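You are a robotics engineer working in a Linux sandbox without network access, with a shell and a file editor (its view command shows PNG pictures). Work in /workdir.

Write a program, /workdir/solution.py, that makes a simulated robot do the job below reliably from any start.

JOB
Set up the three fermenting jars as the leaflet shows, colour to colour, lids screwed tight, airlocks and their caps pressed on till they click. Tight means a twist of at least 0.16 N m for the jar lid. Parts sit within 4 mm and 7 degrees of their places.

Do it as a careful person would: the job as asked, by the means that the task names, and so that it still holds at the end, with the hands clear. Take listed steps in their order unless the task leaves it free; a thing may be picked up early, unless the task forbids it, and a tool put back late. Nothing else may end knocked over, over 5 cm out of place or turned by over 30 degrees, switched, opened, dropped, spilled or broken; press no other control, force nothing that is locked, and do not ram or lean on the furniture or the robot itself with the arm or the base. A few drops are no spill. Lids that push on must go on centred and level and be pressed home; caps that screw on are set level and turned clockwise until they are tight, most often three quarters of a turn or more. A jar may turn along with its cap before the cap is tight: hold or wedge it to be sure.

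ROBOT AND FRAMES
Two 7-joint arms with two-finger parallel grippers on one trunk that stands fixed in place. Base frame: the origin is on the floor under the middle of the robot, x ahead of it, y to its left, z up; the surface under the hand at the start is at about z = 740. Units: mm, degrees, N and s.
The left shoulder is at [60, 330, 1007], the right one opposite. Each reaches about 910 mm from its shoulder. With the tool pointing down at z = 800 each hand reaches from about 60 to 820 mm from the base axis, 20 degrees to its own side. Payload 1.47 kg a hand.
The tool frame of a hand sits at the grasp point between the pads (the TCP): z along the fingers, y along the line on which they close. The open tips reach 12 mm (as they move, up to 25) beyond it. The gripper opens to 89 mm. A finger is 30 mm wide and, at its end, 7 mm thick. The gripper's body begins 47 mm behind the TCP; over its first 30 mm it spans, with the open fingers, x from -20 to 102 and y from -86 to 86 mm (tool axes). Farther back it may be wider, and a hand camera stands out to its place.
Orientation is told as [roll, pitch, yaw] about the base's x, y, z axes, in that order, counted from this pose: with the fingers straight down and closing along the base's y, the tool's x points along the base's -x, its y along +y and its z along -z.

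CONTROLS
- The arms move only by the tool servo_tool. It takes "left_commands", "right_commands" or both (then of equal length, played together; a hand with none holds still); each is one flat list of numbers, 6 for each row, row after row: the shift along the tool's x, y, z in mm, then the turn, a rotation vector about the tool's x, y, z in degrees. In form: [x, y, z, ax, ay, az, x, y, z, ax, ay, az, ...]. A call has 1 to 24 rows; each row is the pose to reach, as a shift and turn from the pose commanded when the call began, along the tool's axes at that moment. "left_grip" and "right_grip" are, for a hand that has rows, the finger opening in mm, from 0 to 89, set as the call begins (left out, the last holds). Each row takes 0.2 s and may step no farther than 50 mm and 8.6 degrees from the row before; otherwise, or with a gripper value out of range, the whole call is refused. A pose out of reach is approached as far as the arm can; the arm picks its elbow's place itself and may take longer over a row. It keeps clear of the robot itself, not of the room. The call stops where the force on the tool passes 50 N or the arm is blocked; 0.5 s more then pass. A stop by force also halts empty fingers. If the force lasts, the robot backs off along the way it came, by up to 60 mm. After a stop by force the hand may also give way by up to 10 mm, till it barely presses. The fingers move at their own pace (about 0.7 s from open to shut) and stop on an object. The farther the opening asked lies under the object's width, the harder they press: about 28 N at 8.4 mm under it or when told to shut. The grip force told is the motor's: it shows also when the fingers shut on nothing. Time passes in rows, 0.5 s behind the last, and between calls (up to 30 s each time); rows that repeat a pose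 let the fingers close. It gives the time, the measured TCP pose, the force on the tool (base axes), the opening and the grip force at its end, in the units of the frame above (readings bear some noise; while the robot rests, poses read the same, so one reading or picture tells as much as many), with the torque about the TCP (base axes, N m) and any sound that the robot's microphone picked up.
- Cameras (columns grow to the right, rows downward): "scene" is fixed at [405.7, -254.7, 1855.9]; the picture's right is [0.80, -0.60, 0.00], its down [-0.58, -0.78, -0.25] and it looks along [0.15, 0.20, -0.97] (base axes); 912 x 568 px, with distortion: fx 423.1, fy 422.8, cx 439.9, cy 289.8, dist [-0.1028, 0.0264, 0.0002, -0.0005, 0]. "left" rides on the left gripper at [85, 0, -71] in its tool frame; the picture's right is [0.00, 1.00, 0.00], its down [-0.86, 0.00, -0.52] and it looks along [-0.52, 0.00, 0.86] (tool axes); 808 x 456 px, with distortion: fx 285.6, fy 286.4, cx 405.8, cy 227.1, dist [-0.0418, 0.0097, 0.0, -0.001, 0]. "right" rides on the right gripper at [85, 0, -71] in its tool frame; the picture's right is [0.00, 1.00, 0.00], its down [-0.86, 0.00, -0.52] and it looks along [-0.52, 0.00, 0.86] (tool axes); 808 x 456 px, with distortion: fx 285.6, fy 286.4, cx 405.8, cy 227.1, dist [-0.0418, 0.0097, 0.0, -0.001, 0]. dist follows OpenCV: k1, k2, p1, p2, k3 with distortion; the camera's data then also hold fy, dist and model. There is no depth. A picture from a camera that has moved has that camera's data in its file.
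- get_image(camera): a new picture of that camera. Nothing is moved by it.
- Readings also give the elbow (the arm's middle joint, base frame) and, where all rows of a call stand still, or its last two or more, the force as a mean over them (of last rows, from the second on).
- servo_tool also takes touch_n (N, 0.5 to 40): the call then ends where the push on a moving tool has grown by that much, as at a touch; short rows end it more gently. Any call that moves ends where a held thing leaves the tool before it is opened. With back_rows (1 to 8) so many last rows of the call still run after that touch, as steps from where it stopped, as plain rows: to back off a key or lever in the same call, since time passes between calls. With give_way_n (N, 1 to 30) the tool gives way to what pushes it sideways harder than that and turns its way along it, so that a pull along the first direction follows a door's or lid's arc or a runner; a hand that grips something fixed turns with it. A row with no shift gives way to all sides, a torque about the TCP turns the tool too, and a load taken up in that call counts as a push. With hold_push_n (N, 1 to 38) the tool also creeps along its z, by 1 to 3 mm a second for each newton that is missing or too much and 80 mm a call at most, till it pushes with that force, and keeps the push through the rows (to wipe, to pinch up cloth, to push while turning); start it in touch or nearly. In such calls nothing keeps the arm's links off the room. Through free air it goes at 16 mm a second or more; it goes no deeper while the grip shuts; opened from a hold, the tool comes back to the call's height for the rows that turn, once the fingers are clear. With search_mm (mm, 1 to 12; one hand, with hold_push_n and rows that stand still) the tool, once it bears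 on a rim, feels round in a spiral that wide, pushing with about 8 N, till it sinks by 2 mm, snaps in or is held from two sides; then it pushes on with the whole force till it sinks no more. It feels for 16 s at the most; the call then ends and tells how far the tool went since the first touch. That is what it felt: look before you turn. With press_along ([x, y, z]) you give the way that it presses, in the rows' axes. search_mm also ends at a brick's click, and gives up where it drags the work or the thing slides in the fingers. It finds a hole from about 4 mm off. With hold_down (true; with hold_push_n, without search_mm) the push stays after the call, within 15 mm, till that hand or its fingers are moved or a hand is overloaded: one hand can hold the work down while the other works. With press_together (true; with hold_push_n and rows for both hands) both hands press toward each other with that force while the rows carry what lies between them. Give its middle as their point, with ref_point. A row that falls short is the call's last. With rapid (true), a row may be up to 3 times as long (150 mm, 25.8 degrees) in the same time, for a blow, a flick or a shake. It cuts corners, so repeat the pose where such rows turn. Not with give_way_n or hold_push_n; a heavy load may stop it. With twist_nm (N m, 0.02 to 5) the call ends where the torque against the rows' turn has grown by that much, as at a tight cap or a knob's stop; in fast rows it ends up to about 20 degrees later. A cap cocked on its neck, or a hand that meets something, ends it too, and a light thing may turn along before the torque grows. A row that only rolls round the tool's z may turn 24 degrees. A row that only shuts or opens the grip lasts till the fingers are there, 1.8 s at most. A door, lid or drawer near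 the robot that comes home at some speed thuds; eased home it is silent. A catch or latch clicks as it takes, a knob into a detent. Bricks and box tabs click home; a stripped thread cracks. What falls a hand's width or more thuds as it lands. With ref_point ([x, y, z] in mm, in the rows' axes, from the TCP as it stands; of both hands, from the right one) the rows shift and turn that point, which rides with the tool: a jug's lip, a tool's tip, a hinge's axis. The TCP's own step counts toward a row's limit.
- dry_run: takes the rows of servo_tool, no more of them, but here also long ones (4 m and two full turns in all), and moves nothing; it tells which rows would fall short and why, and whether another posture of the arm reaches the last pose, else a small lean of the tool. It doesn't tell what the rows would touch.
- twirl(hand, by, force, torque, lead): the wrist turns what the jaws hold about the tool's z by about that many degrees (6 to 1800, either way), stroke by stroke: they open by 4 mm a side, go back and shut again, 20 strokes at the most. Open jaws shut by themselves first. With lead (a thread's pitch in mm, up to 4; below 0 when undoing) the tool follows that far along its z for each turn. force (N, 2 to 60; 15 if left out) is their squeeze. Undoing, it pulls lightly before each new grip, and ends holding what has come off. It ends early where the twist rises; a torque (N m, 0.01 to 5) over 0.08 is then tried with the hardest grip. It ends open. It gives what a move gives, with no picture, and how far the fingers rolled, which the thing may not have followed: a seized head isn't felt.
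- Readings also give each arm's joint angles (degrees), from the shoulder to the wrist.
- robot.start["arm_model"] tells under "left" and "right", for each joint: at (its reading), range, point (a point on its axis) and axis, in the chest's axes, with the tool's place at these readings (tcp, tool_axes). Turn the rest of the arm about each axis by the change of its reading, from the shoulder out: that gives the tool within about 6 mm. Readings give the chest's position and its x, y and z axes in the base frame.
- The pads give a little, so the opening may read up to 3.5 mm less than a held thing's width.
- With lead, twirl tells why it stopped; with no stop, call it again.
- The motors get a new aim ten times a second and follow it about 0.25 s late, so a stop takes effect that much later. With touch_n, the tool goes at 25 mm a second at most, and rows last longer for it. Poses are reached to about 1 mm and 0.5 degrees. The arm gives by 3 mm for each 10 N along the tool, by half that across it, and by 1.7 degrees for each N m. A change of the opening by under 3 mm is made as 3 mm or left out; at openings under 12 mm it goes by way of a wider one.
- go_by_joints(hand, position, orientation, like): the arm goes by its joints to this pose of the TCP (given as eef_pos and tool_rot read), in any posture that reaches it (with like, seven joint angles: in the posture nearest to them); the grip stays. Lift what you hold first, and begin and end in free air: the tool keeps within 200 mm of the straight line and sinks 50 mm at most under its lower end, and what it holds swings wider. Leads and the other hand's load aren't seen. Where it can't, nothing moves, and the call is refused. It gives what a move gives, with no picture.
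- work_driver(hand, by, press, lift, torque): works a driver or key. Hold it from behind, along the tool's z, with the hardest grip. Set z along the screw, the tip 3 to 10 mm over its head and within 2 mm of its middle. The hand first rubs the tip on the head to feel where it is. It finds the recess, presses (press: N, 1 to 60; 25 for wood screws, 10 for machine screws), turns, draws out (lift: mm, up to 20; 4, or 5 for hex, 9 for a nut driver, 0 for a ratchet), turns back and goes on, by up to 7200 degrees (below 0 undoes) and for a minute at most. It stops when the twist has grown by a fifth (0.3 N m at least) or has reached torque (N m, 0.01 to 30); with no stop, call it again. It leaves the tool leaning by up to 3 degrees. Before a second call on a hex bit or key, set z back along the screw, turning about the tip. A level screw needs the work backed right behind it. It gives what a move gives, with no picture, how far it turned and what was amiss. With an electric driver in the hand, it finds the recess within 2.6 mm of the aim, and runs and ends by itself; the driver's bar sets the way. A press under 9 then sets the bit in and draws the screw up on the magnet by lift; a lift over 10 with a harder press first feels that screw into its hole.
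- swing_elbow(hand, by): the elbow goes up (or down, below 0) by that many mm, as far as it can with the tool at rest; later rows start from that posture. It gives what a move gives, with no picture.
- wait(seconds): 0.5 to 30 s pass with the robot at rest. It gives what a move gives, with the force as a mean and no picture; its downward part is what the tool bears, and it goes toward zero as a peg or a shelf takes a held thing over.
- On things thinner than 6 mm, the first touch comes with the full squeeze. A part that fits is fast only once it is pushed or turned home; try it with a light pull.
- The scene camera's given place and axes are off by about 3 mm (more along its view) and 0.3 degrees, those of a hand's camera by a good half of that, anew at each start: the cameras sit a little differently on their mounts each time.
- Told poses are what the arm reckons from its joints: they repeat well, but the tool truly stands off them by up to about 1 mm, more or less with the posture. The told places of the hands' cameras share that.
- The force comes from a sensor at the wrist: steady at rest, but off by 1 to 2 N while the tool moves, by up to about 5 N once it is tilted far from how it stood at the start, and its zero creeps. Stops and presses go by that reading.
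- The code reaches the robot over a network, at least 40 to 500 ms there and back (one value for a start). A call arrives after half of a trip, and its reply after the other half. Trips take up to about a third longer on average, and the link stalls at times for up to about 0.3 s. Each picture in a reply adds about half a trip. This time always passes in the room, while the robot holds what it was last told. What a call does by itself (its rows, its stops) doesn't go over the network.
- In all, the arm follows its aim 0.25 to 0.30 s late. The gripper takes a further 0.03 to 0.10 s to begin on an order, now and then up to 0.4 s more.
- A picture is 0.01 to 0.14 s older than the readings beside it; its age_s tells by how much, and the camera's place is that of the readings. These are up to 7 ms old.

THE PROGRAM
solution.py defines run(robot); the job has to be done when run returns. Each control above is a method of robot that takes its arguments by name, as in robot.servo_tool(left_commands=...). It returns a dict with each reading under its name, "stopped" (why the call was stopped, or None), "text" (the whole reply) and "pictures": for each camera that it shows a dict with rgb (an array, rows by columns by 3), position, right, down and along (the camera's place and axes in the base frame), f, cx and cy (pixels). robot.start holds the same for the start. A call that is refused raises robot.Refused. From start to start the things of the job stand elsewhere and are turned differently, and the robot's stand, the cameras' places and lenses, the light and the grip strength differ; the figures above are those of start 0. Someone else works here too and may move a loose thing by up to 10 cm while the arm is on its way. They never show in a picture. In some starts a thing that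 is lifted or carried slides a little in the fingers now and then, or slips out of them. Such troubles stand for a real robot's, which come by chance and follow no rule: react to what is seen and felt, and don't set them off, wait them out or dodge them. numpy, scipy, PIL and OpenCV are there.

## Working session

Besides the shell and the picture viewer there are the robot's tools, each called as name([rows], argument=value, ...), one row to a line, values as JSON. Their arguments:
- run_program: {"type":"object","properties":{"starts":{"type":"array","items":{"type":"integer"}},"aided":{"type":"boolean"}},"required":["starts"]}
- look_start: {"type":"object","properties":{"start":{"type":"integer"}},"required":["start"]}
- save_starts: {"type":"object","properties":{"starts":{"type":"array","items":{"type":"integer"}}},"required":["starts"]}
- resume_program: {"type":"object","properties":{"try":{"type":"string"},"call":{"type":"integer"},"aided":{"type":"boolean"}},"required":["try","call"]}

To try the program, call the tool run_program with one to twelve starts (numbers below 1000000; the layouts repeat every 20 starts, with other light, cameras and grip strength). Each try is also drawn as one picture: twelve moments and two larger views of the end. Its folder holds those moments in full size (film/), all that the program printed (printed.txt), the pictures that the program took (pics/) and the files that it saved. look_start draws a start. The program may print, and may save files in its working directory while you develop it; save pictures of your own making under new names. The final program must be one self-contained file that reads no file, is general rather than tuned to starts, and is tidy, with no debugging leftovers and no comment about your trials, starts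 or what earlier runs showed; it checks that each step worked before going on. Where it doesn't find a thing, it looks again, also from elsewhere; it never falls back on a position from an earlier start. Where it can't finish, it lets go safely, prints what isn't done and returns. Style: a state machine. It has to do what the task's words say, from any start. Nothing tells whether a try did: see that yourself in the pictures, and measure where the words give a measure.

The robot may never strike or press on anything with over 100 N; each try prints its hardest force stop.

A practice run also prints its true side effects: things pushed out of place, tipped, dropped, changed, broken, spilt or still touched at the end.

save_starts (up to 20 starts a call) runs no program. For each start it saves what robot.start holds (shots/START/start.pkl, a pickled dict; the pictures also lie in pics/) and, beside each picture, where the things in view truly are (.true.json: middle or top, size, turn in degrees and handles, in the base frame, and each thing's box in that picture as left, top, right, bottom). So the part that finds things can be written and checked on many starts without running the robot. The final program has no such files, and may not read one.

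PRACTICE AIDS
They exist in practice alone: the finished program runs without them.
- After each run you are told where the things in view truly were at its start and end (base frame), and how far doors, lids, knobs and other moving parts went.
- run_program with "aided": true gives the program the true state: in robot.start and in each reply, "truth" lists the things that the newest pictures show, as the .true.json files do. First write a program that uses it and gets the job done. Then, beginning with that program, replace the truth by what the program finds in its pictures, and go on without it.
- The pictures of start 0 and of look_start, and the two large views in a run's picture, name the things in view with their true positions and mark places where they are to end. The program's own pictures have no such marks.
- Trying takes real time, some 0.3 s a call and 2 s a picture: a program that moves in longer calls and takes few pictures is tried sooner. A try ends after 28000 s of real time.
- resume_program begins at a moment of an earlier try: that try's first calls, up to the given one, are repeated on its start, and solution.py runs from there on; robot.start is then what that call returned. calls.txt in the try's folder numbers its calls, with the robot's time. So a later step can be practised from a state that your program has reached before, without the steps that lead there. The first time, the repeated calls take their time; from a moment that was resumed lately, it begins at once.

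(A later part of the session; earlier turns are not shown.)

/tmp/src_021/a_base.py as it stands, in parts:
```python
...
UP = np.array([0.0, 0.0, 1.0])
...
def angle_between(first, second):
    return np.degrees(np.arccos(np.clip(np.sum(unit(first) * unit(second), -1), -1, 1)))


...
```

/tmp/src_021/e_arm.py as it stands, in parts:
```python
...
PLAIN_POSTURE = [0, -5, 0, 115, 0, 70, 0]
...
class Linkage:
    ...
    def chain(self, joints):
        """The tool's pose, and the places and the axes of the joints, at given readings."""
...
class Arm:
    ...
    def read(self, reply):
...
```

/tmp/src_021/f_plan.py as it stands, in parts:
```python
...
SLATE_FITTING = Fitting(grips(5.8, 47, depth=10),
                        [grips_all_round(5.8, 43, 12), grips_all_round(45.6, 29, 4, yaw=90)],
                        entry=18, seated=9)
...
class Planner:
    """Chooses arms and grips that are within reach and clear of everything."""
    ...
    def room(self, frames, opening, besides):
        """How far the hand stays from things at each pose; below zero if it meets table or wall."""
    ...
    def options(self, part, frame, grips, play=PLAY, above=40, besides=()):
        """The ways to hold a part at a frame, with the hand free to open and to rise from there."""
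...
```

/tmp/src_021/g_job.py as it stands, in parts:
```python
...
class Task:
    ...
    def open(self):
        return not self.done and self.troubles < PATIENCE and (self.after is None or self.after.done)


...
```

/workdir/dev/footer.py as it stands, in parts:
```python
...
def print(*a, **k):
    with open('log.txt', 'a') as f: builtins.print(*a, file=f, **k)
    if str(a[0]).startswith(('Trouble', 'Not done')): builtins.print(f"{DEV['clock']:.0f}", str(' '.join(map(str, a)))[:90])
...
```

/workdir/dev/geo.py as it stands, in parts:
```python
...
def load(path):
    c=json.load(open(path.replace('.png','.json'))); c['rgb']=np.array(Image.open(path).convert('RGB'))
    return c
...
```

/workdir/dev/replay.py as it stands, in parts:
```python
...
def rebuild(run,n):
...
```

```bash
cd /workdir && cat src/b_shapes*; ls runs 2>/dev/null | tail -15; ls; cat dev/replay.py; cat dev/show.sh
```

```text
# ---------------------------------------------------------------- shapes

# A solid is a rectangle (core: its half sizes) widened by a radius that varies with the height.
Solid = namedtuple("Solid", "profile core centre glass")
Spots = namedtuple("Spots", "colour points low high", defaults=[-2, 2])


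def turned(*profile, glass=False):
    return Solid(np.array(profile, float), np.zeros(2), np.zeros(2), glass)


def block(size, low, high, corner=0.5, centre=(0, 0), glass=False):
    return Solid(np.array([(corner, low), (corner, high)], float), np.array(size) / 2 - corner,
                 np.array(centre, float), glass)


def circle(radius, height, centre=(0, 0)):
    return Solid(np.array([(radius, height)], float), np.zeros(2), np.array(centre, float), False)


def oblong(size, height, centre=(0, 0)):
    return Solid(np.array([(0.5, height)]), np.array(size) / 2 - 0.5, np.array(centre, float), False)


def dots(radius, height, count=6):
    return [radius * towards(angle) + UP * height for angle in np.arange(count) * 360 / count]


def rims(solid, spacing):
    """Points and tangents along the level edges of a solid."""
    for radius, height in solid.profile:
        middle = np.r_[solid.centre, height]
        core = np.r_[solid.core, 0]
        count = 4 * int(np.clip(round(1.6 * radius / spacing), 1 if core.any() else 3, 10))
        for angle in (np.arange(count if radius > 2 else 0) + 0.5) * 360 / count:
            out = towards(angle)
            yield middle + np.sign(out) * core + radius * out, np.cross(UP, out)
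        for angle in (0, 90, 180, 270):
            out, along = towards(angle), towards(angle + 90)
            half = abs(along @ core)
            count = int(2 * half / spacing + 0.5)
            for share in (np.arange(count) + 0.5) / max(count, 1) * 2 - 1:
                yield middle + out * (abs(out @ core) + radius) + along * half * share, along


def flanks(solid, eye, spacing):
    """Points and tangents along the sides of a solid's silhouette, as seen from the eye."""
    corners = list(itertools.product((-1, 1), repeat=2)) if solid.core.any() else [(0, 0)]
    for (low_radius, low), (high_radius, high) in zip(solid.profile, solid.profile[1:]):
        count = int((high - low) / spacing + 0.5)
        shares = (np.arange(count)[:, None] + 0.5) / max(count, 1)
        for corner in corners if count else ():
            middle = np.r_[solid.centre + solid.core * corner, 0]
            radius = low_radius + (high_radius - low_radius) * (eye[2] - low) / (high - low)
            distance = norm((eye - middle)[:2])
            for side in (-1, 1) if abs(radius) < distance else ():
                out = towards(heading(eye - middle) + side * np.degrees(np.arccos(radius / distance)))
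                if np.all(out[:2] * corner >= 0):
                    start = middle + low_radius * out + UP * low
                    line = middle + high_radius * out + UP * high - start
                    yield start + shares * line, np.tile(unit(line), (count, 1))


class Shape:
    """Solids, coloured spots and further edges on them (marks).

    Spots may name the range of elevations (as sines) from which they show.
    The rest is how it is laid out on the table, the falls are turns in which it may come to lie.
    The landings are how it may be set down; a flat shape drops back to its rest from a slant.
    The period is the smallest turn about its z after which it looks the same, 0 if it is round.
    A smooth shape shows no edges but its silhouette. Once it has fallen, its scores need a gain.
    """

    def __init__(self, solids, spots, marks=(), rest=np.eye(4), falls=(), flat=False, period=0,
                 smooth=False, gain=1.0, spacing=4.0):
        self.solids, self.rest, self.period = solids, rest, period
        self.smooth, self.gain, self.spacing = smooth, gain, spacing
        self.spots = [Spots(colour, np.array(points, float), *sines) for colour, points, *sines in spots]
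        edges = [edge for solid in (*solids, *marks) for edge in rims(solid, spacing)]
        self.points, self.tangents = np.array(edges).transpose(1, 0, 2)
        self.middle = (self.points.min(0) + self.points.max(0)) / 2
        self.size = norm(self.points - self.middle).max()
        self.falls = [self.resting(turn(fall)) for fall in falls]
        self.landings = [rest] + [self.resting(turn((0, tilt, 0))) for tilt in (25, 50, 90) if flat]

    def resting(self, axes):
        """The pose with given axes in which it touches a table, with its middle over the origin."""
        return pose(-np.r_[(axes @ self.middle)[:2], (self.points @ axes[2]).min()], axes)

    @cached_property
    def slants(self):
        """Poses in which it may be propped against something."""
        return [self.resting(turn((0, tilt, 0)) @ turn(UP * yaw)) for tilt in range(18, 163, 18)
                for yaw in np.linspace(0, self.period, max(1, self.period // 30), endpoint=False)]

    def tipped(self, frame):
        """By how much it leans otherwise than it was laid out."""
        return abs(angle_between(frame[2, :3], UP) - angle_between(self.rest[2, :3], UP))

    def spots_from(self, direction):
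        return [spots[:2] for spots in self.spots if spots.low <= unit(direction)[2] <= spots.high]

    def edges(self, eye):
        sides = [side for solid in self.solids for side in flanks(solid, eye, self.spacing)]
        return [np.concatenate(parts) for parts in zip((self.points, self.tangents), *sides)]

    def hides(self, points):
        hidden = np.zeros(points.shape[:-1], bool)
        height = points[..., 2]
        for solid in self.solids:
            if not solid.glass:
                radii, heights = solid.profile.T
                out = (np.abs(points[..., :2] - solid.centre) - solid.core).clip(0)
                hidden |= ((norm(out) < np.interp(height, heights, radii) - 0.3)
                           & (height > heights[0] + 0.1) & (height < heights[-1] - 0.1))
        return hidden

    def distance(self, points):
        """How far points lie outside the shape; below zero within it."""
        distance = np.inf
        for solid in self.solids:
            radii, heights = solid.profile.T
            out = norm((np.abs(points[..., :2] - solid.centre) - solid.core).clip(0)) - radii.max()
            over = np.maximum(heights[0] - points[..., 2], points[..., 2] - heights[-1])
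            own = np.hypot(out.clip(0), over.clip(0)) + np.minimum(np.maximum(out, over), 0)
            distance = np.minimum(distance, own)
        return distance


ON_SIDE, UPSIDE_DOWN = (0, 90, 0), (0, 180, 0)
COLOURS = ("green", "purple", "orange")
FILLINGS = {"green": "cabbage", "purple": "beetroot", "orange": "carrot"}
POCKETS = {"green": -76.0, "purple": 0.0, "orange": 76.0}
SLOT, HOLE = -138.0, 136.3

STAND = Shape(
    [block((334, 88.3), 0, 29.5, centre=(0, -4.9))],
    [(colour, [(POCKETS[colour] + x, -40, 30) for x in (-16, 0, 16)])
     for colour in ("purple", "green", "orange")]
    + [("brown", [(x, y, 30) for x in (-160, -114, 114, 160) for y in (-35, 28)])],
    [*(oblong((58.4, 58.4), 29.5, (x, 0)) for x in POCKETS.values()),
     *(oblong((48, 10), 29.8, (x, -40)) for x in POCKETS.values()),
     oblong((42, 22.2), 29.5, (SLOT, 0)), circle(16.7, 29.5, (HOLE, 0))],
    period=360, spacing=8)
RACK = Shape(
    [block((194.5, 43.2), 0, 15.5)], [("shade", [(x, 0, 14) for x in (-70, 0, 70)])],
    [circle(5.2, 15.5, (x, 0)) for x in (-70, 0, 70)], period=180, spacing=7)
LEAFLET = Shape([block((420, 2), 0, 300)], [], rest=pose((0, 0, 2), turn((-30, 0, 0))),
                period=360, spacing=12)
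WEIGHT = Shape(
    [turned((18, 1.5), (18, 9)), turned((6.9, 9), (6.9, 23.7))],
    [("stone", dots(12, 10) + [(0, 0, 24)])], falls=[(0, 127, 0)], flat=True, spacing=3)
BELL = Shape(
    [turned((9.4, 0), (9.4, 30.6))],
    [("white", dots(3.5, 31), 0.5), ("white", [(0, 0, z) for z in range(5, 26, 4)], -0.7, 0.7),
     ("white", dots(8, 0, 3), -2, -0.7), ("black", dots(2.5, 0, 9), -2, -0.6)],
    [circle(6.3, 0), circle(9.4, 27.3), circle(9.4, 28.3)], falls=[ON_SIDE, UPSIDE_DOWN], spacing=3)
SLATE = Shape(
    [block((39.6, 19.8), 0, 21.8), block((45.6, 5.8), 22.3, 59.8)],
    [("black", [(x, 0, z) for x in (-15, 0, 15) for z in (30, 54)])],
    falls=[ON_SIDE, (100, 0, 0)], period=180)
TAMPER = Shape(
    [turned((14.8, 0), (14.8, 35.5), (9, 46)), turned((9, 46), (9, 97.7)),
     turned((9, 97.7), (12, 104), (12, 110.3), (8, 117))],
    [("walnut", [(0, 0, z) for z in (10, 30, 55, 80, 105)])], falls=[(0, 92, 0)], smooth=True)


def jar_shape(colour):
    return Shape(
        [block((50, 50), 6, 45.5, 3.5), block((55.5, 55.5), 0, 59.3, 9, glass=True),
         turned((23.2, 67), (23.2, 76), glass=True)],
        [(FILLINGS[colour], list(itertools.product((-18, 18), (-18, 18), (14, 28, 42))))],
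        [circle(20, 75)], falls=[ON_SIDE], period=90, gain=1.45, spacing=5)


def lid_shape(colour):
    return Shape([turned((26, 0), (26, 14.8)), turned((9, 14.8), (9, 22.5))],
                 [(colour, dots(19, 14.5, 8)), ("black", [(0, 0, 20)])],
                 [circle(4.8, 22.5), circle(23.7, 0)], falls=[ON_SIDE, UPSIDE_DOWN], flat=True)


def cup_shape(colour):
    return Shape(
        [turned((4.2, 0), (4.2, 10)), turned((6.8, 10), (6.8, 21.8)),
         turned((6.8, 21.8), (16.8, 26.7), (16.8, 71.8))],
        [(colour, [(0, 0, z) for z in (4, 10, 16, 22, 46)] + dots(11, 27, 4) + dots(11, 68, 4))],
        [circle(16.8, 64)], rest=pose((-36, 0, 17), turn(ON_SIDE)), falls=[UPSIDE_DOWN], spacing=3)


def cap_shape(colour):
    return Shape([turned((19.7, 0), (19.7, 11.5))], [(colour, dots(14, 12) + [(0, 0, 12)])],
                 [circle(17.3, 0)], falls=[ON_SIDE, UPSIDE_DOWN], flat=True, spacing=3)


class Thing:
    def __init__(self, name, shape):
        self.name, self.shape = name, shape
        self.pose, self.score = None, 0.0
        self.refuted = []

    @property
    def middle(self):
        return apply(self.pose, self.shape.middle)

    @property
    def tipped(self):
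        return self.shape.tipped(self.pose)

    @property
    def fallen(self):
        return self.tipped > 45

    def distance(self, points):
        return self.shape.distance(apply(inverse(self.pose), points))

    def trust(self, frame):
        """How much a fit counts; less for each one like it that has proved wrong."""
        return 0.7 ** sum(norm(frame[:3, 3] - wrong[:3, 3]) < 25 and frame[:3, 2] @ wrong[:3, 2] > 0.9
                          for wrong in self.refuted)


# ---------------------------------------------------------------- the hand

CAMERA_MOUNT = pose((85, 0, -70.5), turn((0, -31.1, 0)) @ turn((0, 0, 90)))


def fingertip(opening):
    """How far the fingers reach beyond the TCP."""
    return np.sqrt(55 ** 2 - (opening - 17) ** 2 / 4) - 29.8


def prism(across, corners):
    """The corners (2 x 2 x 2 x 3) of a piece with four given corners in the tool's y and z."""
    return np.array([[(x, *corner) for corner in corners] for x in across], float).reshape(2, 2, 2, 3)


def box(across, along, deep):
    return prism(across, list(itertools.product(along, deep)))


def finger_pieces(opening):
    half, tip = opening / 2, fingertip(opening)
    elbow = (57 + opening / 3, -28 - opening * 0.42)
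    pieces = [box((-15, 15), (half, half + 7), (tip - 13, tip)),
              box((-15, 15), (half, half + 13), (tip - 37, tip - 13)),
              box((-12, 12), (half + 2, half + 20), (tip - 58, tip - 37)),
              prism((-10, 10), [(half + 6, tip - 50), (half + 20, tip - 38), (15, -80), elbow])]
    return pieces + [piece * (1, -1, 1) for piece in pieces]


BODY_PIECES = [box((-22, 33), (-38, 38), (-65, -45)), box((-38, 38), (-56, 56), (-150, -65)),
               box((-57, -30), (-18, 18), (-115, -78)), box((33, 116), (-18, 18), (-100, -58))]


def skin(piece, spacing):
    """Points all over the surface of a piece."""
    shares = [np.linspace(0, 1, 2 + int(norm(np.diff(piece, axis=axis)).max() / spacing))
              for axis in range(3)]
    weights = [np.stack([1 - share, share], 1) for share in shares]
    lattice = np.einsum("ia,jb,kc,abcd->ijkd", *weights, piece)
    outer = np.ones(lattice.shape[:3], bool)
    outer[1:-1, 1:-1, 1:-1] = False
    return lattice[outer]
019_start38
019_start39
020_start3
021_start20
021_start38
021_start41
021_start42
021_start43
021_start44
021_start45
021_start47
021_start48
021_start49
021_start50
021_start52
__pycache__
build.sh
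dev
dump.py
pics
runs
shots
solution.py
src
start0
exec(open('/workdir/dev/vis.py').read())
for f in ('e_arm','f_plan','g_job'): exec(compile(open(f'/workdir/src/{f}.py').read(),f,'exec'))
class R: pass
def rebuild(run,n):
    s=int(run.split('start')[1]); r=R(); r.start=pickle.load(open(f'/workdir/shots/{s%20}/start.pkl','rb'))
    shot,w,d=load_x(f'/workdir/runs/{run}/x{n:03d}')
    arms=[Arm(r,'left',w),Arm(r,'right',w)]; arm=arms[d['side']=='right']
    arm.at=arm.aim=d['at']; arm.opening=d['opening']
    if 'joints' in d: arm.joints=d['joints']
    if d['hold'] is not None: arm.load,arm.hold,arm.width=d['part'],d['hold'],d['opening']
    return shot,w,d,arms,arm
#!/bin/bash
# show.sh RUN FROM TO [width]
f=runs/$1/log.txt; [ -f $f ] || f=runs/$1/printed.txt
sed -n "$2,$3p" $f | sed -E 's/ cpu [0-9]+//; s/ +/ /g; s/\[ /[/g; s/ \]/]/g; s/-0\.([] ])/0\1/g; s/0\.([] ])/0\1/g; s/ M \[[^]]*\]//; s/lower ([0-9]+) from \[[^]]*\]/lower \1/' | cut -c1-${4:-150}
```

```bash
cd /workdir && for s in 20 38 41 42 43 44 45 47 48 49 50 52; do d=runs/021_start$s; echo "== $s snaps $(grep -ci 'snap' $d/log.txt) | $(grep -i 'twirl' $d/log.txt | grep -oE 'rolled[^,]*' | tr '\n' ' ' | cut -c1-100) | $(grep -c Trouble $d/printed.txt) troubles; $(grep 'Not done' $d/printed.txt | tr '\n' ' ')"; done; grep -i twirl runs/021_start20/log.txt | head -3 | cut -c1-300; cat dev/footer.py
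```

```text
== 20 snaps 9 |  | 2 troubles; 
== 38 snaps 10 |  | 1 troubles; 
== 41 snaps 7 |  | 3 troubles; 
== 42 snaps 21 |  | 5 troubles; 
== 43 snaps 8 |  | 8 troubles; 
== 44 snaps 8 |  | 1 troubles; 
== 45 snaps 16 |  | 0 troubles; 
== 47 snaps 9 |  | 0 troubles; 
== 48 snaps 13 |  | 1 troubles; 
== 49 snaps 14 |  | 23 troubles; 1250 Not done: the slate for the stand. 1250 Not done: the tamper for the stand. 
== 50 snaps 13 |  | 0 troubles; 
== 52 snaps 12 |  | 1 troubles; 


# ---- development hooks
import pickle, time, traceback
np.set_printoptions(suppress=True, linewidth=200, precision=1)
import builtins
def print(*a, **k):
    with open('log.txt', 'a') as f: builtins.print(*a, file=f, **k)
    if str(a[0]).startswith(('Trouble', 'Not done')): builtins.print(f"{DEV['clock']:.0f}", str(' '.join(map(str, a)))[:90])
DEV = dict(job=None, n=0, clock=0, truth=None, state='', skip=SKIP_STEPS)
_read = Arm.read
def read(self, reply):
    _read(self, reply)
    DEV['clock'] = reply.get('clock', 0); DEV['reply'] = reply
    extra = [l[:150] for l in reply['text'].split('\n') if l.startswith(('heard', 'stopped', 'fingers', 'strokes', 'short', 'row', 'note')) and 'as much as was asked' not in l]
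    if extra: print('      *', extra)
    return reply
Arm.read = read
def brief(a):
    yaw, lean = yaw_and_lean(a.at[:3, :3])
    return f"{a.side[0]} {a.at[:3,3]} yaw {yaw:.0f} lean {norm(lean):.0f} o {a.opening} j {np.round(a.joints).astype(int).tolist()}"
_look = Arm.look
def look(self):
    shot = _look(self); job = DEV['job']; w = job.world; DEV['n'] += 1
    p = dict(shot.picture); p['rgb'] = cv2.imencode('.png', p['rgb'])[1]
    task = job.task
    pickle.dump(dict(pic=p, side=self.side, at=self.at, joints=self.joints, opening=self.opening, error=self.camera.error, colours=self.camera.table_colours[:], state=DEV['state'],
                     poses=[None if t.pose is None else t.pose.copy() for t in w.things], on_stand=[w.things.index(t) for t in w.on_stand], table=w.table,
                     part=w.things.index(task.part) if task and task.part else None, support=w.things.index(task.support) if task and task.support in w.things else None,
                     hold=self.hold if self.load else None, truth=DEV['truth']), open(f"x{DEV['n']:03d}_{DEV['state']}.pkl", 'wb'))
    return shot
Arm.look = look
def off_truth(t):
    T = DEV['truth']
    if not T or t.pose is None: return ''
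    T = [q for q in T if t.name.split()[-1].replace('airlock', 'cup') in q['name'].split()[-1]] or T
    near = min(T, key=lambda q: norm(t.middle - q['centre']))
    if norm(np.array(near['centre']) - t.middle) > 40: return ''
    return f" true-est {np.array(near['centre']) - t.middle}" + (f" tilt {near.get('tilt')}" if near.get('tilt') else '')
_lower = Arm.lower
def lower(self, goal, force, step=4.0):
    before = self.at[:3, 3] - goal[:3, 3]
    r = _lower(self, goal, force, step); task = DEV['job'].task
    h = f"part-goal {self.load.pose[:3,3] - task.goal[:3,3]}" if self.load else ''
    print(f"      lower {force:.0f} from {before} to {self.at[:3,3] - goal[:3,3]} touch {r} {h} F {self.force} M {DEV['reply'][self.side + '_moment']} o {self.opening}")
    return r
Arm.lower = lower
_check = Arm.check_load
def check_load(self, shot):
    before = self.hold; r = _check(self, shot)
    d = np.r_[apply(self.hold, self.load.shape.middle) - apply(before, self.load.shape.middle), turn_vector(self.hold[:3, :3] @ before[:3, :3].T)]
    print(f"      x{DEV['n']} in hand {self.load.name} {d} score {edge_scores([shot], self.load.shape, self.load.pose, self.world.known(self.load))[0]:.2f}{off_truth(self.load)}"); return r
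Arm.check_load = check_load
_measure = World.measure
def measure(self, thing, shots, *a, **k):
    before = thing.pose; r = _measure(self, thing, shots, *a, **k); task = DEV['job'].task
    if not r or thing is not self.stand and task and thing in (task.part, task.support) or norm(thing.middle - apply(before, thing.shape.middle)) > 1.2:
        print(f"      x{DEV['n']} measure {thing.name} {r} {thing.score:.2f} moved {apply(thing.pose, thing.shape.middle) - apply(before, thing.shape.middle)} {turn_vector(thing.pose[:3,:3] @ before[:3,:3].T)}{off_truth(thing)}")
    return r
World.measure = measure
_snap = snap
def snap(thing, shots, others):
    before = thing.pose; _snap(thing, shots, others); d = apply(thing.pose, thing.shape.middle) - apply(before, thing.shape.middle)
    if norm(d) > 0.8: print(f"      snap {thing.name} {d}{off_truth(thing)}")
_sits = World.sits
def sits(self, part, *a):
    r = _sits(self, part, *a); print(f"      x{DEV['n']} sits {part.name} {r} {part.score:.2f}{off_truth(part)}"); return r
World.sits = sits
_seek = World.seek
def seek(self, things, *a, **k):
    todo = [t for t in things if t.pose is None]; _seek(self, things, *a, **k)
    if todo: print('      seek', '; '.join(f"{t.name} " + ('-' if t.pose is None else f"{t.middle[:2].round()} {t.score:.2f}" + (f" TIPPED {t.tipped:.0f}" if t.fallen else '') + (off_truth(t) if DEV['state'] == 'search' else '')) for t in todo))
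World.seek = seek
_straighten = Arm.straighten
def straighten(self):
    j = self.joints; _straighten(self); print('      straighten', j.round(), '->', brief(self))
Arm.straighten = straighten
_raise = Arm.raise_elbow
def raise_elbow(self):
    j = self.joints; _raise(self)
    if j is not self.joints: print('      elbow', j.round(), '->', self.joints.round())
Arm.raise_elbow = raise_elbow
def logged(name):
    old = getattr(Job, name)
    def state(self):
        DEV['job'], DEV['state'] = self, name
        if 'get' not in DEV:
            DEV['get'] = self.robot.get_image
            def get_image(**k):
                r = DEV['get'](**k); DEV['truth'] = r.get('truth'); return r
            self.robot.get_image = get_image
        r = old(self); task = self.task
        if name == 'finish': import resource; print('MB', resource.getrusage(resource.RUSAGE_SELF).ru_maxrss // 1000, 'cpu', time.process_time())
        if name == 'survey':
            print('table', self.world.table.ravel(), 'cameras', [np.round(a.camera.error, 2).tolist() for a in self.arms], 'missing', [t.name for t in self.world.missing()])
            for step in DEV['skip']:
                for t in self.steps[step]: t.done, t.part = True, t.parts[0]; self.inspected = True
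        if name in ('plan', 'make_way') and r == self.approach:
            c = self.choice
            print(f"== {DEV['clock']:.0f} cpu {time.process_time():.0f} {task.part.name} at {task.part.middle} -> {task.support.name}: {c.arm.side} w {c.width} cost {c.cost:.1f} leans {[round(angle_between(f[:3,2], -UP)) for f in c.frames]} psi {[round(c.arm.linkage.twist(f)) for f in c.frames]}" + ('' if self.spot is None else f" VIA {self.spot[:3,3]}"))
        elif name not in ('choose', 'fasten', 'plan', 'release'):
            print(f"   {DEV['clock']:.0f} {name} {brief(self.arm)}")
        return r
    setattr(Job, name, state)
for name in 'survey search choose plan make_way take_back drag approach grasp set_down carry seat release fasten screw press verify inspect recover finish'.split():
    logged(name)
```

```bash
cd /workdir && for s in 20 38 41 42 43 44 45 47 48 49 50 52; do d=runs/021_start$s; echo "== $s clicks $(grep -c "heard" $d/log.txt) [$(grep -oE "heard[^']*" $d/log.txt | sort | uniq -c | tr -s ' ' | tr '\n' ';' | cut -c1-120)] rolled $(grep -oE "fingers rolled[^']*" $d/log.txt | grep -oE '[0-9.]+' | tr '\n' ' ')"; done; ls runs/021_start20 | grep -v '^x'; grep -h "fingers rolled" runs/021_start20/log.txt | cut -c1-300
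```

```text
== 20 clicks 7 [ 6 heard: snap; 1 heard: thud;] rolled 435.0 435.0 455.0 
== 38 clicks 6 [ 6 heard: snap;] rolled 429.0 438.0 444.0 
== 41 clicks 7 [ 6 heard: snap; 1 heard: thud;] rolled 439.0 451.0 430.0 
== 42 clicks 7 [ 6 heard: snap; 1 heard: thud;] rolled 429.0 450.0 454.0 
== 43 clicks 7 [ 6 heard: snap; 1 heard: thud;] rolled 450.0 445.0 445.0 
== 44 clicks 6 [ 6 heard: snap;] rolled 444.0 454.0 454.0 
== 45 clicks 6 [ 6 heard: snap;] rolled 449.0 449.0 449.0 
== 47 clicks 6 [ 6 heard: snap;] rolled 451.0 445.0 435.0 
== 48 clicks 6 [ 6 heard: snap;] rolled 455.0 445.0 445.0 
== 49 clicks 7 [ 6 heard: snap; 1 heard: thud;] rolled 443.0 453.0 437.0 
== 50 clicks 6 [ 6 heard: snap;] rolled 434.0 444.0 454.0 
== 52 clicks 6 [ 6 heard: snap;] rolled 444.0 454.0 454.0 
calls.txt
film
film.png
log.txt
pics
printed.txt
solution.py
      * ['fingers rolled: 435.0', 'strokes: 5', 'stopped: the twist at the wrist rose to the torque asked for']
      * ['fingers rolled: 435.0', 'strokes: 5', 'stopped: the twist at the wrist rose to the torque asked for']
      * ['fingers rolled: 455.0', 'strokes: 5', 'stopped: the twist at the wrist rose to the torque asked for']
```

```bash
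cd /workdir && grep -n "table \[" runs/021_start49/log.txt | cut -c1-200; n=$(grep -n "slate at" runs/021_start49/log.txt | head -1 | cut -d: -f1); dev/show.sh 021_start49 $n $((n+75)) 170
```

```text
18:table [ 226. 1062. -688.  592.] cameras [[-1.16, 0.31, -0.16, -0.1, 0.02, -0.08], [-1.47, 1.97, -2.37, -0.04, -0.15, 0.06]] missing []
== 879 slate at [633.7 -294.9 769.9] -> stand: right w 5.8 cost 1.3 leans [15, 15] psi [-22, 122]
 x79 measure slate True 0.49 moved [0.1 0.3 0] [0 0 0.6]
 883 approach r [637. -295.8 864.5] yaw 159 lean 15 o 20.0 j [11, 39, -14, 78, 15, 78, 15]
 lower 5 to [0.1 -0.1 0.1] touch False F [-0.4 -0.6 -0.1] o 20.0
 889 grasp r [637.8 -296.1 801.3] yaw 160 lean 15 o 6.1 j [11, 44, -13, 81, 15, 72, 14]
 * ['heard: thud', 'stopped in row 17 (right hand): the held thing left the tool; the commanded pose is now the measured one']
Trouble: the right arm did not get there (stopped in row 17 (right hand): the held thing left the tool; the commanded pose is now the measured one)
 895 recover r [530.3 -199.6 995.1] yaw -132 lean 5 o 0.0 j [19, 5, -6, 106, 4, 73, -36]
 seek slate -
 911 search r [530.7 -194.2 960.1] yaw -44 lean 0 o 88.7 j [14, 4, 2, 113, 0, 63, -120]
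 seek slate [193. -148.] 0.25 TIPPED 100
 971 search r [432.8 -290.7 998.8] yaw 180 lean 0 o 88.7 j [27, -21, -18, 131, -7, 69, 12]
== 971 slate at [192.7 -148.3 748.3] -> stand: left w 45.6 cost 1.1 leans [0, 0] psi [-107, 17] VIA [483.6 -217.6 753.5]
 x93 measure slate False 0.00 moved [0 0 0] [0 0 0]
 seek slate -
Trouble: the slate is gone
 997 recover l [203.5 -148.7 898.] yaw -1 lean 0 o 59.7 j [68, 10, 5, 117, -1, 53, -107]
 elbow [24. -57. 23. 158. 19. 78. 100] -> [50 -52. 3. 158. 2. 74. 118.]
 elbow [52. -52. 2. 158. 2. 74. 111.] -> [52. -52. 2. 158. 2. 74. 111.]
 elbow [54. -52. 0 158. 0 74. 106.] -> [54. -52. 0 158. 0 74. 106.]
 elbow [56. -53. -2. 159. -2. 74. 100] -> [56. -53. -2. 159. -1. 74. 100]
 elbow [58. -53. -3. 159. -2. 74. 94.] -> [58. -53. -3. 159. -2. 74. 94.]
 elbow [59. -53. -4. 159. -4. 74. 88.] -> [59. -53. -4. 159. -4. 74. 89.]
 elbow [62. -53. -7. 159. -5. 74. 83.] -> [62. -53. -7. 159. -5. 74. 83.]
 elbow [64. -53. -8. 159. -6. 74. 77.] -> [64. -53. -8. 159. -6. 74. 77.]
 elbow [65. -53. -9. 158. -8. 75. 71.] -> [60 -53. -5. 158. -4. 74. 67.]
 elbow [62. -53. -6. 158. -5. 74. 62.] -> [62. -53. -6. 158. -5. 74. 62.]
 elbow [63. -53. -8. 158. -6. 75. 56.] -> [63. -53. -8. 158. -6. 75. 56.]
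 elbow [65. -54. -9. 159. -7. 75. 50] -> [63. -53. -7. 158. -6. 74. 49.]
 elbow [65. -53. -9. 158. -7. 75. 43.] -> [61. -53. -6. 159. -5. 74. 40]
 elbow [63. -53. -7. 159. -6. 74. 34.] -> [63. -53. -7. 159. -6. 74. 34.]
 elbow [65. -53. -9. 158. -7. 75. 28.] -> [62. -53. -6. 159. -5. 74. 26.]
 elbow [63. -54. -8. 159. -6. 74. 20] -> [63. -54. -8. 159. -6. 74. 20]
 elbow [65. -54. -9. 159. -8. 74. 14.] -> [59. -53. -4. 159. -3. 74. 10]
 elbow [60 -53. -6. 159. -4. 74. 4.] -> [60 -53. -6. 159. -4. 74. 4.]
 elbow [62. -53. -7. 159. -6. 74. -2.] -> [62. -53. -7. 159. -6. 74. -2.]
 elbow [64. -54. -9. 159. -7. 74. -8.] -> [62. -53. -6. 159. -5. 74. -10]
 elbow [64. -54. -8. 159. -6. 74. -16.] -> [60 -53. -5. 159. -4. 74. -18.]
 elbow [62. -53. -7. 159. -6. 74. -24.] -> [62. -53. -7. 159. -6. 74. -24.]
 elbow [64. -53. -8. 159. -7. 75. -31.] -> [61. -53. -6. 159. -5. 74. -32.]
 elbow [63. -53. -8. 159. -6. 74. -38.] -> [63. -53. -8. 159. -6. 74. -38.]
 elbow [65. -53. -9. 158. -8. 75. -45.] -> [59. -53. -4. 159. -4. 74. -49.]
 elbow [61. -53. -6. 158. -5. 74. -55.] -> [61. -53. -6. 158. -5. 74. -55.]
 elbow [63. -53. -8. 158. -6. 75. -61.] -> [63. -53. -8. 158. -6. 75. -61.]
 elbow [65. -53. -9. 158. -7. 75. -67.] -> [59. -53. -4. 158. -3. 74. -72.]
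 elbow [61. -53. -6. 158. -5. 74. -78.] -> [61. -53. -6. 158. -5. 74. -78.]
 elbow [63. -53. -7. 158. -6. 75. -84.] -> [63. -53. -7. 158. -6. 75. -84.]
 elbow [65. -54. -9. 159. -7. 75. -90] -> [58. -53. -4. 159. -3. 74. -94.]
 elbow [60 -53. -6. 159. -4. 74. -100] -> [60 -53. -6. 159. -4. 74. -100]
 elbow [63. -53. -7. 159. -6. 74. -107.] -> [62. -53. -7. 159. -6. 74. -106.]
 seek slate -
 1071 search r [192.6 -148.1 959.7] yaw -6 lean 0 o 88.7 j [65, -54, -9, 159, -7, 75, -113]
 elbow [65. -54. -9. 159. -7. 75. -113.] -> [62. -53. -6. 159. -5. 74. -115.]
 elbow [58. -54. -7. 159. -6. 75. -111.] -> [58. -54. -7. 159. -6. 75. -111.]
 elbow [55. -54. -7. 158. -6. 76. -107.] -> [55. -54. -7. 158. -6. 76. -107.]
 elbow [51. -55. -8. 158. -6. 76. -103.] -> [48. -54. -5. 158. -4. 76. -106.]
 elbow [44. -54. -5. 158. -4. 76. -102.] -> [44. -54. -5. 158. -4. 76. -102.]
 elbow [41. -54. -6. 157. -5. 77. -99.] -> [41. -54. -6. 157. -5. 77. -99.]
 seek slate -
 1139 search r [453.9 -364. 999.4] yaw 180 lean 0 o 88.7 j [12, -16, -15, 128, -5, 68, -1]
 elbow [62. 40 -60 74. 34. 84. 74.] -> [47. 30 -32. 75. 16. 79. 84.]
 seek slate [195. 277.] 0.20 TIPPED 100
 1200 search r [461.3 -280.3 999.7] yaw -180 lean 0 o 88.7 j [36, -15, -27, 126, -8, 68, 14]
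== 1200 slate at [195.4 277.1 748.3] -> stand: right w 45.6 cost 0.9 leans [5, 5] psi [103, -46] VIA [485. -215.6 753.5]
Trouble: the right arm did not get there (None)
Trouble: the right arm did not get there (None)
Trouble: the right arm did not get there (None)
Trouble: the right arm did not get there (None)
Trouble: the right arm did not get there (None)
Trouble: the right arm did not get there (None)
Trouble: the right arm did not get there (None)
Trouble: the right arm did not get there (None)
Trouble: the right arm did not get there (None)
Trouble: the right arm did not get there (None)
Trouble: the right arm did not get there (None)
Trouble: the right arm did not get there (None)
```

```bash
cd /workdir && n=$(grep -n "== 1200 slate" runs/021_start49/log.txt | cut -d: -f1); dev/show.sh 021_start49 $((n+12)) $((n+40)) 170 | uniq -c; tail -42 runs/021_start49/calls.txt | cut -c1-200 | head -14; tail -3 runs/021_start49/calls.txt | cut -c1-300
```

```text
      1  snap beetroot jar [-5.3 -2.6 0]
      1  snap orange airlock [-0.4 0.7 0]
      1  snap bell [0.2 0.8 0]
      1  snap purple cap [-0.6 1.9 0]
      1  snap orange cap [-1.4 2. 0]
      1  snap slate [-0.7 3.1 0]
      1 table [226. 1062. -688. 592.] cameras [[-1.16, 0.31, -0.16, -0.1, 0.02, -0.08], [-1.47, 1.97, -2.37, -0.04, -0.15, 0.06]] missing []
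      1  122 survey l [467.6 -25.5 900.2] yaw -101 lean 0 o 88.7 j [73, 21, -36, 106, 14, 58, 111]
      1 == 122 carrot jar at [894.5 240.4 778.] -> stand: left w 55.4 cost 3.5 leans [45, 45] psi [-47, -71]
      1  x17 measure carrot jar True 0.54 moved [-0.2 0.2 0] [0 0 0.6]
      1  snap carrot jar [-0.7 0.5 0]
      1  138 approach l [889.9 245.4 860.7] yaw 136 lean 45 o 68.7 j [-2, 69, 6, 42, 39, 42, -68]
      1  lower 5 to [0.1 -0.5 0.4] touch False F [-0.3 0.5 0] o 68.7
      1  144 grasp l [888.4 245.4 795.4] yaw 138 lean 45 o 56.0 j [-2, 74, 8, 43, 40, 35, -71]
      1  150 carry l [543.5 -14.4 837.5] yaw 90 lean 45 o 56.0 j [1, 29, 27, 114, 57, 34, -114]
      1  x18 in hand carrot jar [-2. 0 2.2 0 -0.2 0] score 0.54
      1  lower 6 to [0.6 -0.2 7.5] touch True part-goal [0.7 -0.2 -2.5] F [0.1 0.4 0] o 56.0
      1  156 seat l [544. -14.1 807.3] yaw 90 lean 45 o 56.0 j [3, 33, 26, 113, 60, 32, -118]
      1  x19 sits carrot jar True 0.39
      1  161 verify l [543.5 -20.6 898.4] yaw 90 lean 0 o 64.7 j [32, 28, 5, 91, -3, 61, -52]
      1 == 161 beetroot jar at [736.2 108.2 778.] -> stand: left w 55.4 cost 0.5 leans [0, 0] psi [40, 41]
      1  x20 measure beetroot jar True 0.39 moved [0.6 -0.3 0] [0 0 -0.9]
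      1  x20 measure orange cap True 0.63 moved [0.2 -2.6 0] [0 0 0]
      1  166 approach l [736.8 107.8 861.5] yaw -159 lean 0 o 69.6 j [23, 63, -14, 39, 12, 79, 36]
      1  lower 5 to [0.5 -0.2 0] touch False F [0 0.3 -0.2] o 69.6
      1  172 grasp l [737.6 107.4 797.9] yaw -160 lean 0 o 56.0 j [24, 66, -13, 43, 12, 72, 34]
      1  178 carry l [467.1 -20 838.] yaw 180 lean 0 o 56.0 j [50, 22, -10, 111, 5, 48, 37]
      1  x21 in hand beetroot jar [-0.2 0.2 -0.8 0 -0.2 0] score 0.39
      1  lower 6 to [0 0.3 25.8] touch True part-goal [0.1 0.2 15.8] F [-0.1 0.8 -2.7] o 56.0
554 1191.1 s servo_tool
555 1192.8 s servo_tool
556 1193.0 s get_image
557 1195.8 s servo_tool
558 1195.9 s get_image
559 1199.5 s servo_tool
560 1199.6 s get_image
561 1220.1 s servo_tool
562 1221.2 s servo_tool
563 1222.0 s servo_tool
564 1222.9 s servo_tool
565 1223.8 s servo_tool
566 1224.7 s servo_tool
567 1225.5 s servo_tool
593 1248.2 s servo_tool
594 1249.0 s servo_tool
595 1250.0 s servo_tool
```

```bash
cd /workdir && tail -30 runs/021_start49/log.txt | cut -c1-200 | uniq -c; ls runs/021_start49/film
```

```text
      1       elbow [  55.  -54.   -7.  158.   -6.   76. -107.] -> [  55.  -54.   -7.  158.   -6.   76. -107.]
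      1       elbow [  51.  -55.   -8.  158.   -6.   76. -103.] -> [  48.  -54.   -5.  158.   -4.   76. -106.]
      1       elbow [  44.  -54.   -5.  158.   -4.   76. -102.] -> [  44.  -54.   -5.  158.   -4.   76. -102.]
      1       elbow [ 41. -54.  -6. 157.  -5.  77. -99.] -> [ 41. -54.  -6. 157.  -5.  77. -99.]
      1       seek slate -
      1    1139 search r [ 453.9 -364.   999.4] yaw 180 lean 0 o 88.7 j [12, -16, -15, 128, -5, 68, -1]
      1       elbow [ 62.  40. -60.  74.  34.  84.  74.] -> [ 47.  30. -32.  75.  16.  79.  84.]
      1       seek slate [195. 277.] 0.20 TIPPED 100
      1    1200 search r [ 461.3 -280.3  999.7] yaw -180 lean 0 o 88.7 j [36, -15, -27, 126, -8, 68, 14]
      1 == 1200 cpu 118 slate at [195.4 277.1 748.3] -> stand: right w 45.6 cost 0.9 leans [5, 5] psi [103, -46] VIA [ 485.  -215.6  753.5]
     18 Trouble: the right arm did not get there (None)
      1 Not done: the slate for the stand.
      1 Not done: the tamper for the stand.
00_0s.png
01_41s.png
02_89s.png
03_149s.png
04_188s.png
05_266s.png
06_354s.png
07_548s.png
08_679s.png
09_939s.png
10_1099s.png
11_1250s.png
```

```bash
cd /workdir && export OMP_NUM_THREADS=1 && cat > /tmp/k3.py <<'E'
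exec(open('/tmp/k2.py').read())
pickle.dump(part.pose,open('/tmp/slate_pose.pkl','wb'))
E
python /tmp/k3.py 80 81 82 89 | tail -9
cat > /tmp/k4.py <<'E'
exec(open('/workdir/dev/replay.py').read())
shot,w,d,arms,arm=rebuild('021_start49',82); pl=Planner(w,arms)
for a in arms: a.world=w; a.joints=np.array(PLAIN_POSTURE,float); a.at=a.aim=a.linkage.chain(a.joints)[0]
part=w.slate; part.pose=pickle.load(open('/tmp/slate_pose.pkl','rb'))
np.set_printoptions(precision=2,suppress=True)
print(part.pose, part.tipped, part.fallen, w.stand.pose)
for g in [SLATE_FITTING.grips]+SLATE_FITTING.rescues:
  for play in (14,8):
    o=pl.options(part,part.pose,g,play)
    fr=o.frames.reshape(-1,4,4); lean=angle_between(fr[:,:3,2],-UP); ok=(lean<62)
    print(g.width,play,np.isfinite(o.costs).sum(), 'lean ok',ok.sum(),'roll min',np.abs(fr[ok,2,1]).min() if ok.any() else None,'room max',pl.room(fr[ok],g.width+play,[part]).max() if ok.any() else None)
E
python /tmp/k4.py
```

```text
260 48.58049035072327
12.537718296051025
0.4 [601. -29. 792.] 44 -150
0.36 [599. -27. 792.] 44 30
0.4 [601. -29. 792.] 42 -148
0.4 [601. -29. 792.] 43 -150
0.4 [601. -29. 792.] 43 -148
0.36 [599. -27. 793.] 44 -148
None
[[ -0.64   0.63  -0.44 613.71]
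 [ -0.39  -0.76  -0.52 -13.23]
 [ -0.66  -0.16   0.73 770.17]
 [  0.     0.     0.     1.  ]] 43.0135442910051 False [[  1.     0.02   0.   468.3 ]
 [ -0.02   1.     0.   -19.59]
 [ -0.    -0.     1.   740.  ]
 [  0.     0.     0.     1.  ]]
5.8 14 0 lean ok 12 roll min 0.1637222865157429 room max -3.45879035244468
5.8 8 0 lean ok 12 roll min 0.1637222865157429 room max -3.45879035244468
5.8 14 1 lean ok 240 roll min 0.16372228651574286 room max 5.8147949183161245
5.8 8 1 lean ok 240 roll min 0.16372228651574286 room max 7.464206060597554
45.6 14 0 lean ok 200 roll min 0.6622330379466151 room max -0.5
45.6 8 0 lean ok 200 roll min 0.6622330379466151 room max -0.5
```

```bash
cd /workdir && cat dev/droptest.sh; cat dev/sub.py; cat build.sh; cat /tmp/slips.py; sed -n 1,117p src/a_base.py
```

```text
#!/bin/bash
cd /workdir; ./build.sh dev; echo -e "KINDS = [$1]\nDRAGS = $2" >> solution.py; cat dev/drops.py >> solution.py
sed -i "s/    if str(a\[0\]).startswith(('Trouble', 'Not done'))/    if str(a[0]).startswith('Not done')/" solution.py; python3 -m py_compile solution.py
def sub(path, pairs):
    path='/workdir/src/'+path; s=open(path).read()
    for a,b in pairs:
        assert s.count(a)==1,(path,a,s.count(a))
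        s=s.replace(a,b)
    open(path,'w').write(s)
def between(path, start, end, text):
    path='/workdir/src/'+path; s=open(path).read(); assert s.count(start)==1,(start,s.count(start))
    i=s.index(start); j=s.index(end,i+len(start)) if end else len(s)
    open(path,'w').write(s[:i]+text+s[j:])
#!/bin/bash
# build.sh [dev [skip steps]]
cd /workdir
cat src/[a-g]_*.py > solution.py
if [ "$1" = dev ]; then echo -e "\n\nSKIP_STEPS = [$2]" >> solution.py; cat dev/footer.py >> solution.py; fi
python3 -m py_compile solution.py && python3 -m pyflakes solution.py 2>/dev/null; wc -l solution.py
import re,glob,sys
for f in sorted(glob.glob(f'/workdir/runs/{sys.argv[1]}_*/log.txt')):
    L=open(f).read().split('\n'); cur=''
    for i,l in enumerate(L):
        if l.startswith('== '): cur=re.sub(r'== \d+ cpu \d+ ','',l).split(' ->')[0]
        if l.startswith('Trouble') and ('left the tool' in l or 'has left' in l):
            rec=next((x for x in L[i:] if ' recover ' in x),''); sk=next((x for x in L[i:] if 'seek ' in x),'')
            print(f.split('/')[-2][4:],cur,re.search(r'row \d+|has left',l)[0],'|',re.search(r'\[.*?\]',rec)[0] if rec else '','|',sk.strip()[:70])
"""Sets up three fermenting jars as the leaflet shows.

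The job is a state machine (class Job). It surveys the table with the hand cameras, calibrates
them on what it has found, and works through the leaflet: jars, weights, lids, airlock cups,
bells, caps, slate and tamper. Each part is looked at, picked, checked in the hand, fitted and
checked in its place. Parts that no single grip can take to their place are first set down nearer.

Units are mm, degrees and N. Poses are 4 x 4 matrices in the base frame.
"""
import itertools
from collections import Counter, namedtuple
from contextlib import suppress
from dataclasses import dataclass
from functools import cache, cached_property

import cv2
import numpy as np
from scipy.spatial.transform import Rotation

TABLE = 740.0
UP = np.array([0.0, 0.0, 1.0])
TOOL_DOWN = np.diag([-1.0, 1.0, -1.0])


class Trouble(Exception):
    """A step did not go as planned."""


# ---------------------------------------------------------------- geometry

def turn(vector):
    return Rotation.from_rotvec(np.asarray(vector, float), degrees=True).as_matrix()


def turn_vector(matrix):
    return Rotation.from_matrix(matrix).as_rotvec(degrees=True)


def orthogonal(matrix):
    left, _, right = np.linalg.svd(matrix)
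    return left @ right


def pose(place=(0, 0, 0), axes=None):
    result = np.eye(4)
    result[:3, 3] = place
    if axes is not None:
        result[:3, :3] = axes
    return result


def upright(place, yaw=0.0):
    return pose(place, turn(UP * yaw))


def inverse(frame):
    return pose(-frame[:3, :3].T @ frame[:3, 3], frame[:3, :3].T)


def apply(frame, points):
    return np.asarray(points, float) @ frame[:3, :3].T + frame[:3, 3]


def shifted(frame, by):
    return pose(frame[:3, 3] + by, frame[:3, :3])


def nudged(frame, step):
    """The frame after a shift and a turn (six numbers) along its own axes."""
    return frame @ pose(step[:3], turn(step[3:]))


def turned_about(frame, point, yaw):
    return upright(point, yaw) @ pose(-point) @ frame


def step_between(start, end):
    change = inverse(start) @ end
    return np.r_[change[:3, 3], turn_vector(change[:3, :3])]


def norm(vectors):
    return np.linalg.norm(vectors, axis=-1)


def unit(vectors):
    return vectors / np.maximum(norm(vectors), 1e-9)[..., None]


def wrap(angle, period=360.0):
    return (angle + period / 2) % period - period / 2


def heading(vector):
    return np.degrees(np.arctan2(vector[..., 1], vector[..., 0]))


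def towards(angle):
    return np.array([np.cos(np.radians(angle)), np.sin(np.radians(angle)), 0.0])


def angle_between(first, second):
    return np.degrees(np.arccos(np.clip(np.sum(unit(first) * unit(second), -1), -1, 1)))


def swing(start, end):
    """The smallest turn that takes one direction to another, as a rotation vector."""
    return unit(np.cross(start, end)) * angle_between(start, end)


def tool_axes(yaw, lean=(0, 0, 0)):
    return turn(lean) @ turn(UP * yaw) @ TOOL_DOWN


def yaw_and_lean(axes):
    lean = swing(-UP, axes[:, 2])
    return heading(-(turn(-lean) @ axes)[:, 0]), lean
```

```bash
cd /workdir && cat dev/drops.py; python /tmp/slips.py "02[01]"; python /tmp/slips.py "01[5689]"
```

```text
# ---- drop practice
ROUNDS = 3
_survey, _carry, _plan = Job.survey, Job.carry, Job.plan
def survey(self):
    r = _survey(self)
    DEV['rng'] = rng = np.random.default_rng(int(self.world.stand.middle[0] * 100))
    fake = {self.world.stand: self.world.stand}
    tasks = []
    for step in self.steps:
        for t in step:
            t.support = fake[t.support]; t.after = None
            for p in t.parts:
                fake[p] = Thing(p.name, p.shape); fake[p].pose = t.goal
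        t = step[rng.integers(len(step))]
        t.parts = [t.parts[rng.integers(len(t.parts))]]; t.left, t.t0 = ROUNDS, 0; t.dragged = 0
        tasks.append([t])
    self.steps = [tasks[i] for i in KINDS]; self.inspected = True
    return r
def carry(self):
    arm, task, rng = self.arm, self.task, DEV['rng']
    if task.left < ROUNDS: builtins.print(f"ok {task.part.name[-7:]} {DEV['clock'] - task.t0:.0f}s t{task.troubles}")
    print(f"## regained {task.part.name} after {DEV['clock'] - task.t0:.0f} troubles {task.troubles}")
    task.troubles = 0
    if task.left == 0:
        task.done = True
        return self.set_down
    task.left -= 1; task.dragged = 0
    spots = [s for s in itertools.islice(self.planner.spots(task.part, task.part.shape.rest), 60) if s[1, 3] * arm.sign > -100]
    place = (spots[rng.integers(len(spots))][:3, 3] if spots else arm.at[:3, 3]) * (1, 1, 0) + UP * (TABLE + rng.uniform(150, 230))
    lean = rng.uniform(0, 55) * towards(heading(place - arm.linkage.shoulder) - 90 + rng.uniform(-50, 50))
    yaw = heading(place - arm.linkage.shoulder) + 180 + rng.uniform(-70, 70)
    arm.go(arm.linkage.within_reach(pose(place, tool_axes(yaw, lean))))
    arm.set_grip(arm.opening + 25)
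    task.t0 = DEV['clock']
    self.robot.wait(seconds=3)
    print(f"## dropped {task.part.name} at {task.part.middle} tipped {task.part.tipped:.0f}")
    return self.recover
def plan(self):
    task = self.task; part = task.parts[0]
    if DRAGS and part.pose is not None and task.left < ROUNDS and not task.dragged and DEV['rng'].random() < DRAGS:
        task.dragged, task.part = 1, part
        print(f"## drag {part.name} from {part.middle} tipped {part.tipped:.0f} by {self.planner.drag(part)[1]}")
        return self.drag
    return _plan(self)
Job.survey, Job.carry, Job.plan = survey, carry, plan
start20 orange airlock at [ 717.9 -531.7  757. ] row 10 | [ 656.6 -409.8  953.8] | seek orange airlock [ 663. -444.] 0.39; bell [ 659. -418.] 0.70
start41 bell at [ 783.9 -494.3  755.3] row 6 | [ 783.5 -495.7  971.4] | seek bell [ 777. -484.] 0.60
start42 beetroot jar at [631.6 305.4 778. ] row 7 | [628.7 267.9 965.2] | seek beetroot jar [688. 298.] 0.45
start42 weight at [532.6 342.  752.6] row 4 | [533.5 342.4 941.3] | seek weight [538. 409.] 0.69 TIPPED 127
start43 slate at [ 653.9 -141.4  769.9] row 5 | [ 650.4 -134.6 1001.8] | seek slate [ 671. -230.] 0.49 TIPPED 100
start43 slate at [ 671.4 -229.5  748.3] row 6 | [ 675.9 -238.  1005.4] | seek slate [ 690. -249.] 0.43 TIPPED 90
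start43 tamper at [715.5 -97.5 798.5] row 5 | [711.  -95.9 996.3] | seek tamper [742.  79.] 0.48 TIPPED 92
start44 carrot jar at [661.9 435.8 778. ] row 5 | [661.3 432.7 953.3] | seek carrot jar [659. 436.] 0.50
start49 slate at [ 633.7 -294.9  769.9] row 17 | [ 530.3 -199.6  995.1] | seek slate -
start13 purple cap at [ 617.5 -433.   745.7] row 6 | [ 617.4 -434.3  989. ] | seek purple cap [ 599. -430.] 0.74
start14 purple airlock at [ 614.7 -262.6  757. ] row 5 | [ 587.3 -257.8  953.8] | seek purple airlock [ 622. -203.] 0.39
start6 carrot jar at [468.8   8.2 778. ] row 7 | [460.2  -9.5 966. ] | seek carrot jar [482. -51.] 0.48
start6 bell at [ 465.8 -303.9  755.2] row 11 | [ 515.1 -222.4 1026.5] | seek bell [ 503. -272.] 0.40 TIPPED 90
start6 slate at [ 717.8 -210.6  769.9] row 5 | [ 716.3 -213.1  988.6] | seek slate [ 655. -251.] 0.41 TIPPED 100
start6 tamper at [698.9  32.1 798.5] row 4 | [ 694.5   29.4 1037.5] | seek tamper [705.  37.] 0.56
start13 cabbage jar at [567.3  61.5 778. ] row 5 | [567.7  62.3 964.2] | seek cabbage jar [553.  84.] 0.48
start13 purple airlock at [ 371.7 -362.8  757. ] row 4 | [ 366.  -336.2  948.1] | seek purple airlock [ 368. -351.] 0.39
start13 tamper at [ 707.6 -232.9  798.5] row 4 | [ 707.8 -232.5  977.8] | seek tamper [ 775. -305.] 0.41 TIPPED 92
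start14 bell at [ 632.  -301.7  755.3] row 14 | [ 601.1 -117.1  972.9] | seek bell [ 696. -158.] 0.54 TIPPED 90
start17 beetroot jar at [613.8 366.4 778. ] row 6 | [612.8 366.9 992.9] | seek beetroot jar [641. 333.] 0.51
start17 bell at [ 557.9 -295.   755.3] row 11 | [ 577.  -201.   974.9] | seek bell [ 673. -447.] 0.49 TIPPED 180
start17 bell at [ 673.3 -447.5  755.3] row 14 | [ 579.5 -347.2  962.1] | seek bell [ 682. -421.] 0.62
start18 cabbage jar at [637.8 347.3 778. ] row 5 | [638.1 348.1 968.3] | seek cabbage jar [653. 333.] 0.52
start18 green airlock at [410.9 -30.8 757. ] row 8 | [416.1 -56.8 999.9] | seek green airlock [ 461. -123.] 0.40; orange airlock [ 439. -225.] 0.
start18 bell at [ 531.3 -282.1  755.3] row 6 | [ 529.8 -283.9  966.4] | seek bell [ 530. -289.] 0.57
start6 orange airlock at [ 536.6 -582.4  757. ] row 10 | [550.7  13.8 912.4] | seek orange airlock [731. -93.] 0.37
start20 cabbage jar at [674.6 202.5 778. ] row 5 | [674.6 203.3 981.6] | seek cabbage jar [634. 258.] 0.39; orange lid [630. 445.] 0.57
start20 cabbage jar at [633.8 256.8 778. ] row 6 | [633.3 260.  992.3] | seek cabbage jar [590. 262.] 0.36; weight [546. 307.] 0.29 TIPPED 127
start20 orange airlock at [ 718.  -531.9  757. ] row 8 | [ 690.3 -475.2  884.6] | seek orange airlock [ 712. -517.] 0.36
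start31 green airlock at [519.1   3.2 757. ] row 5 | [541.    5.7 969.7] | seek green airlock [533. -20.] 0.42
start31 green cap at [ 755.4 -240.8  745.7] row 4 | [ 755.6 -240.8  945.8] | seek green cap [ 766. -232.] 0.79
```

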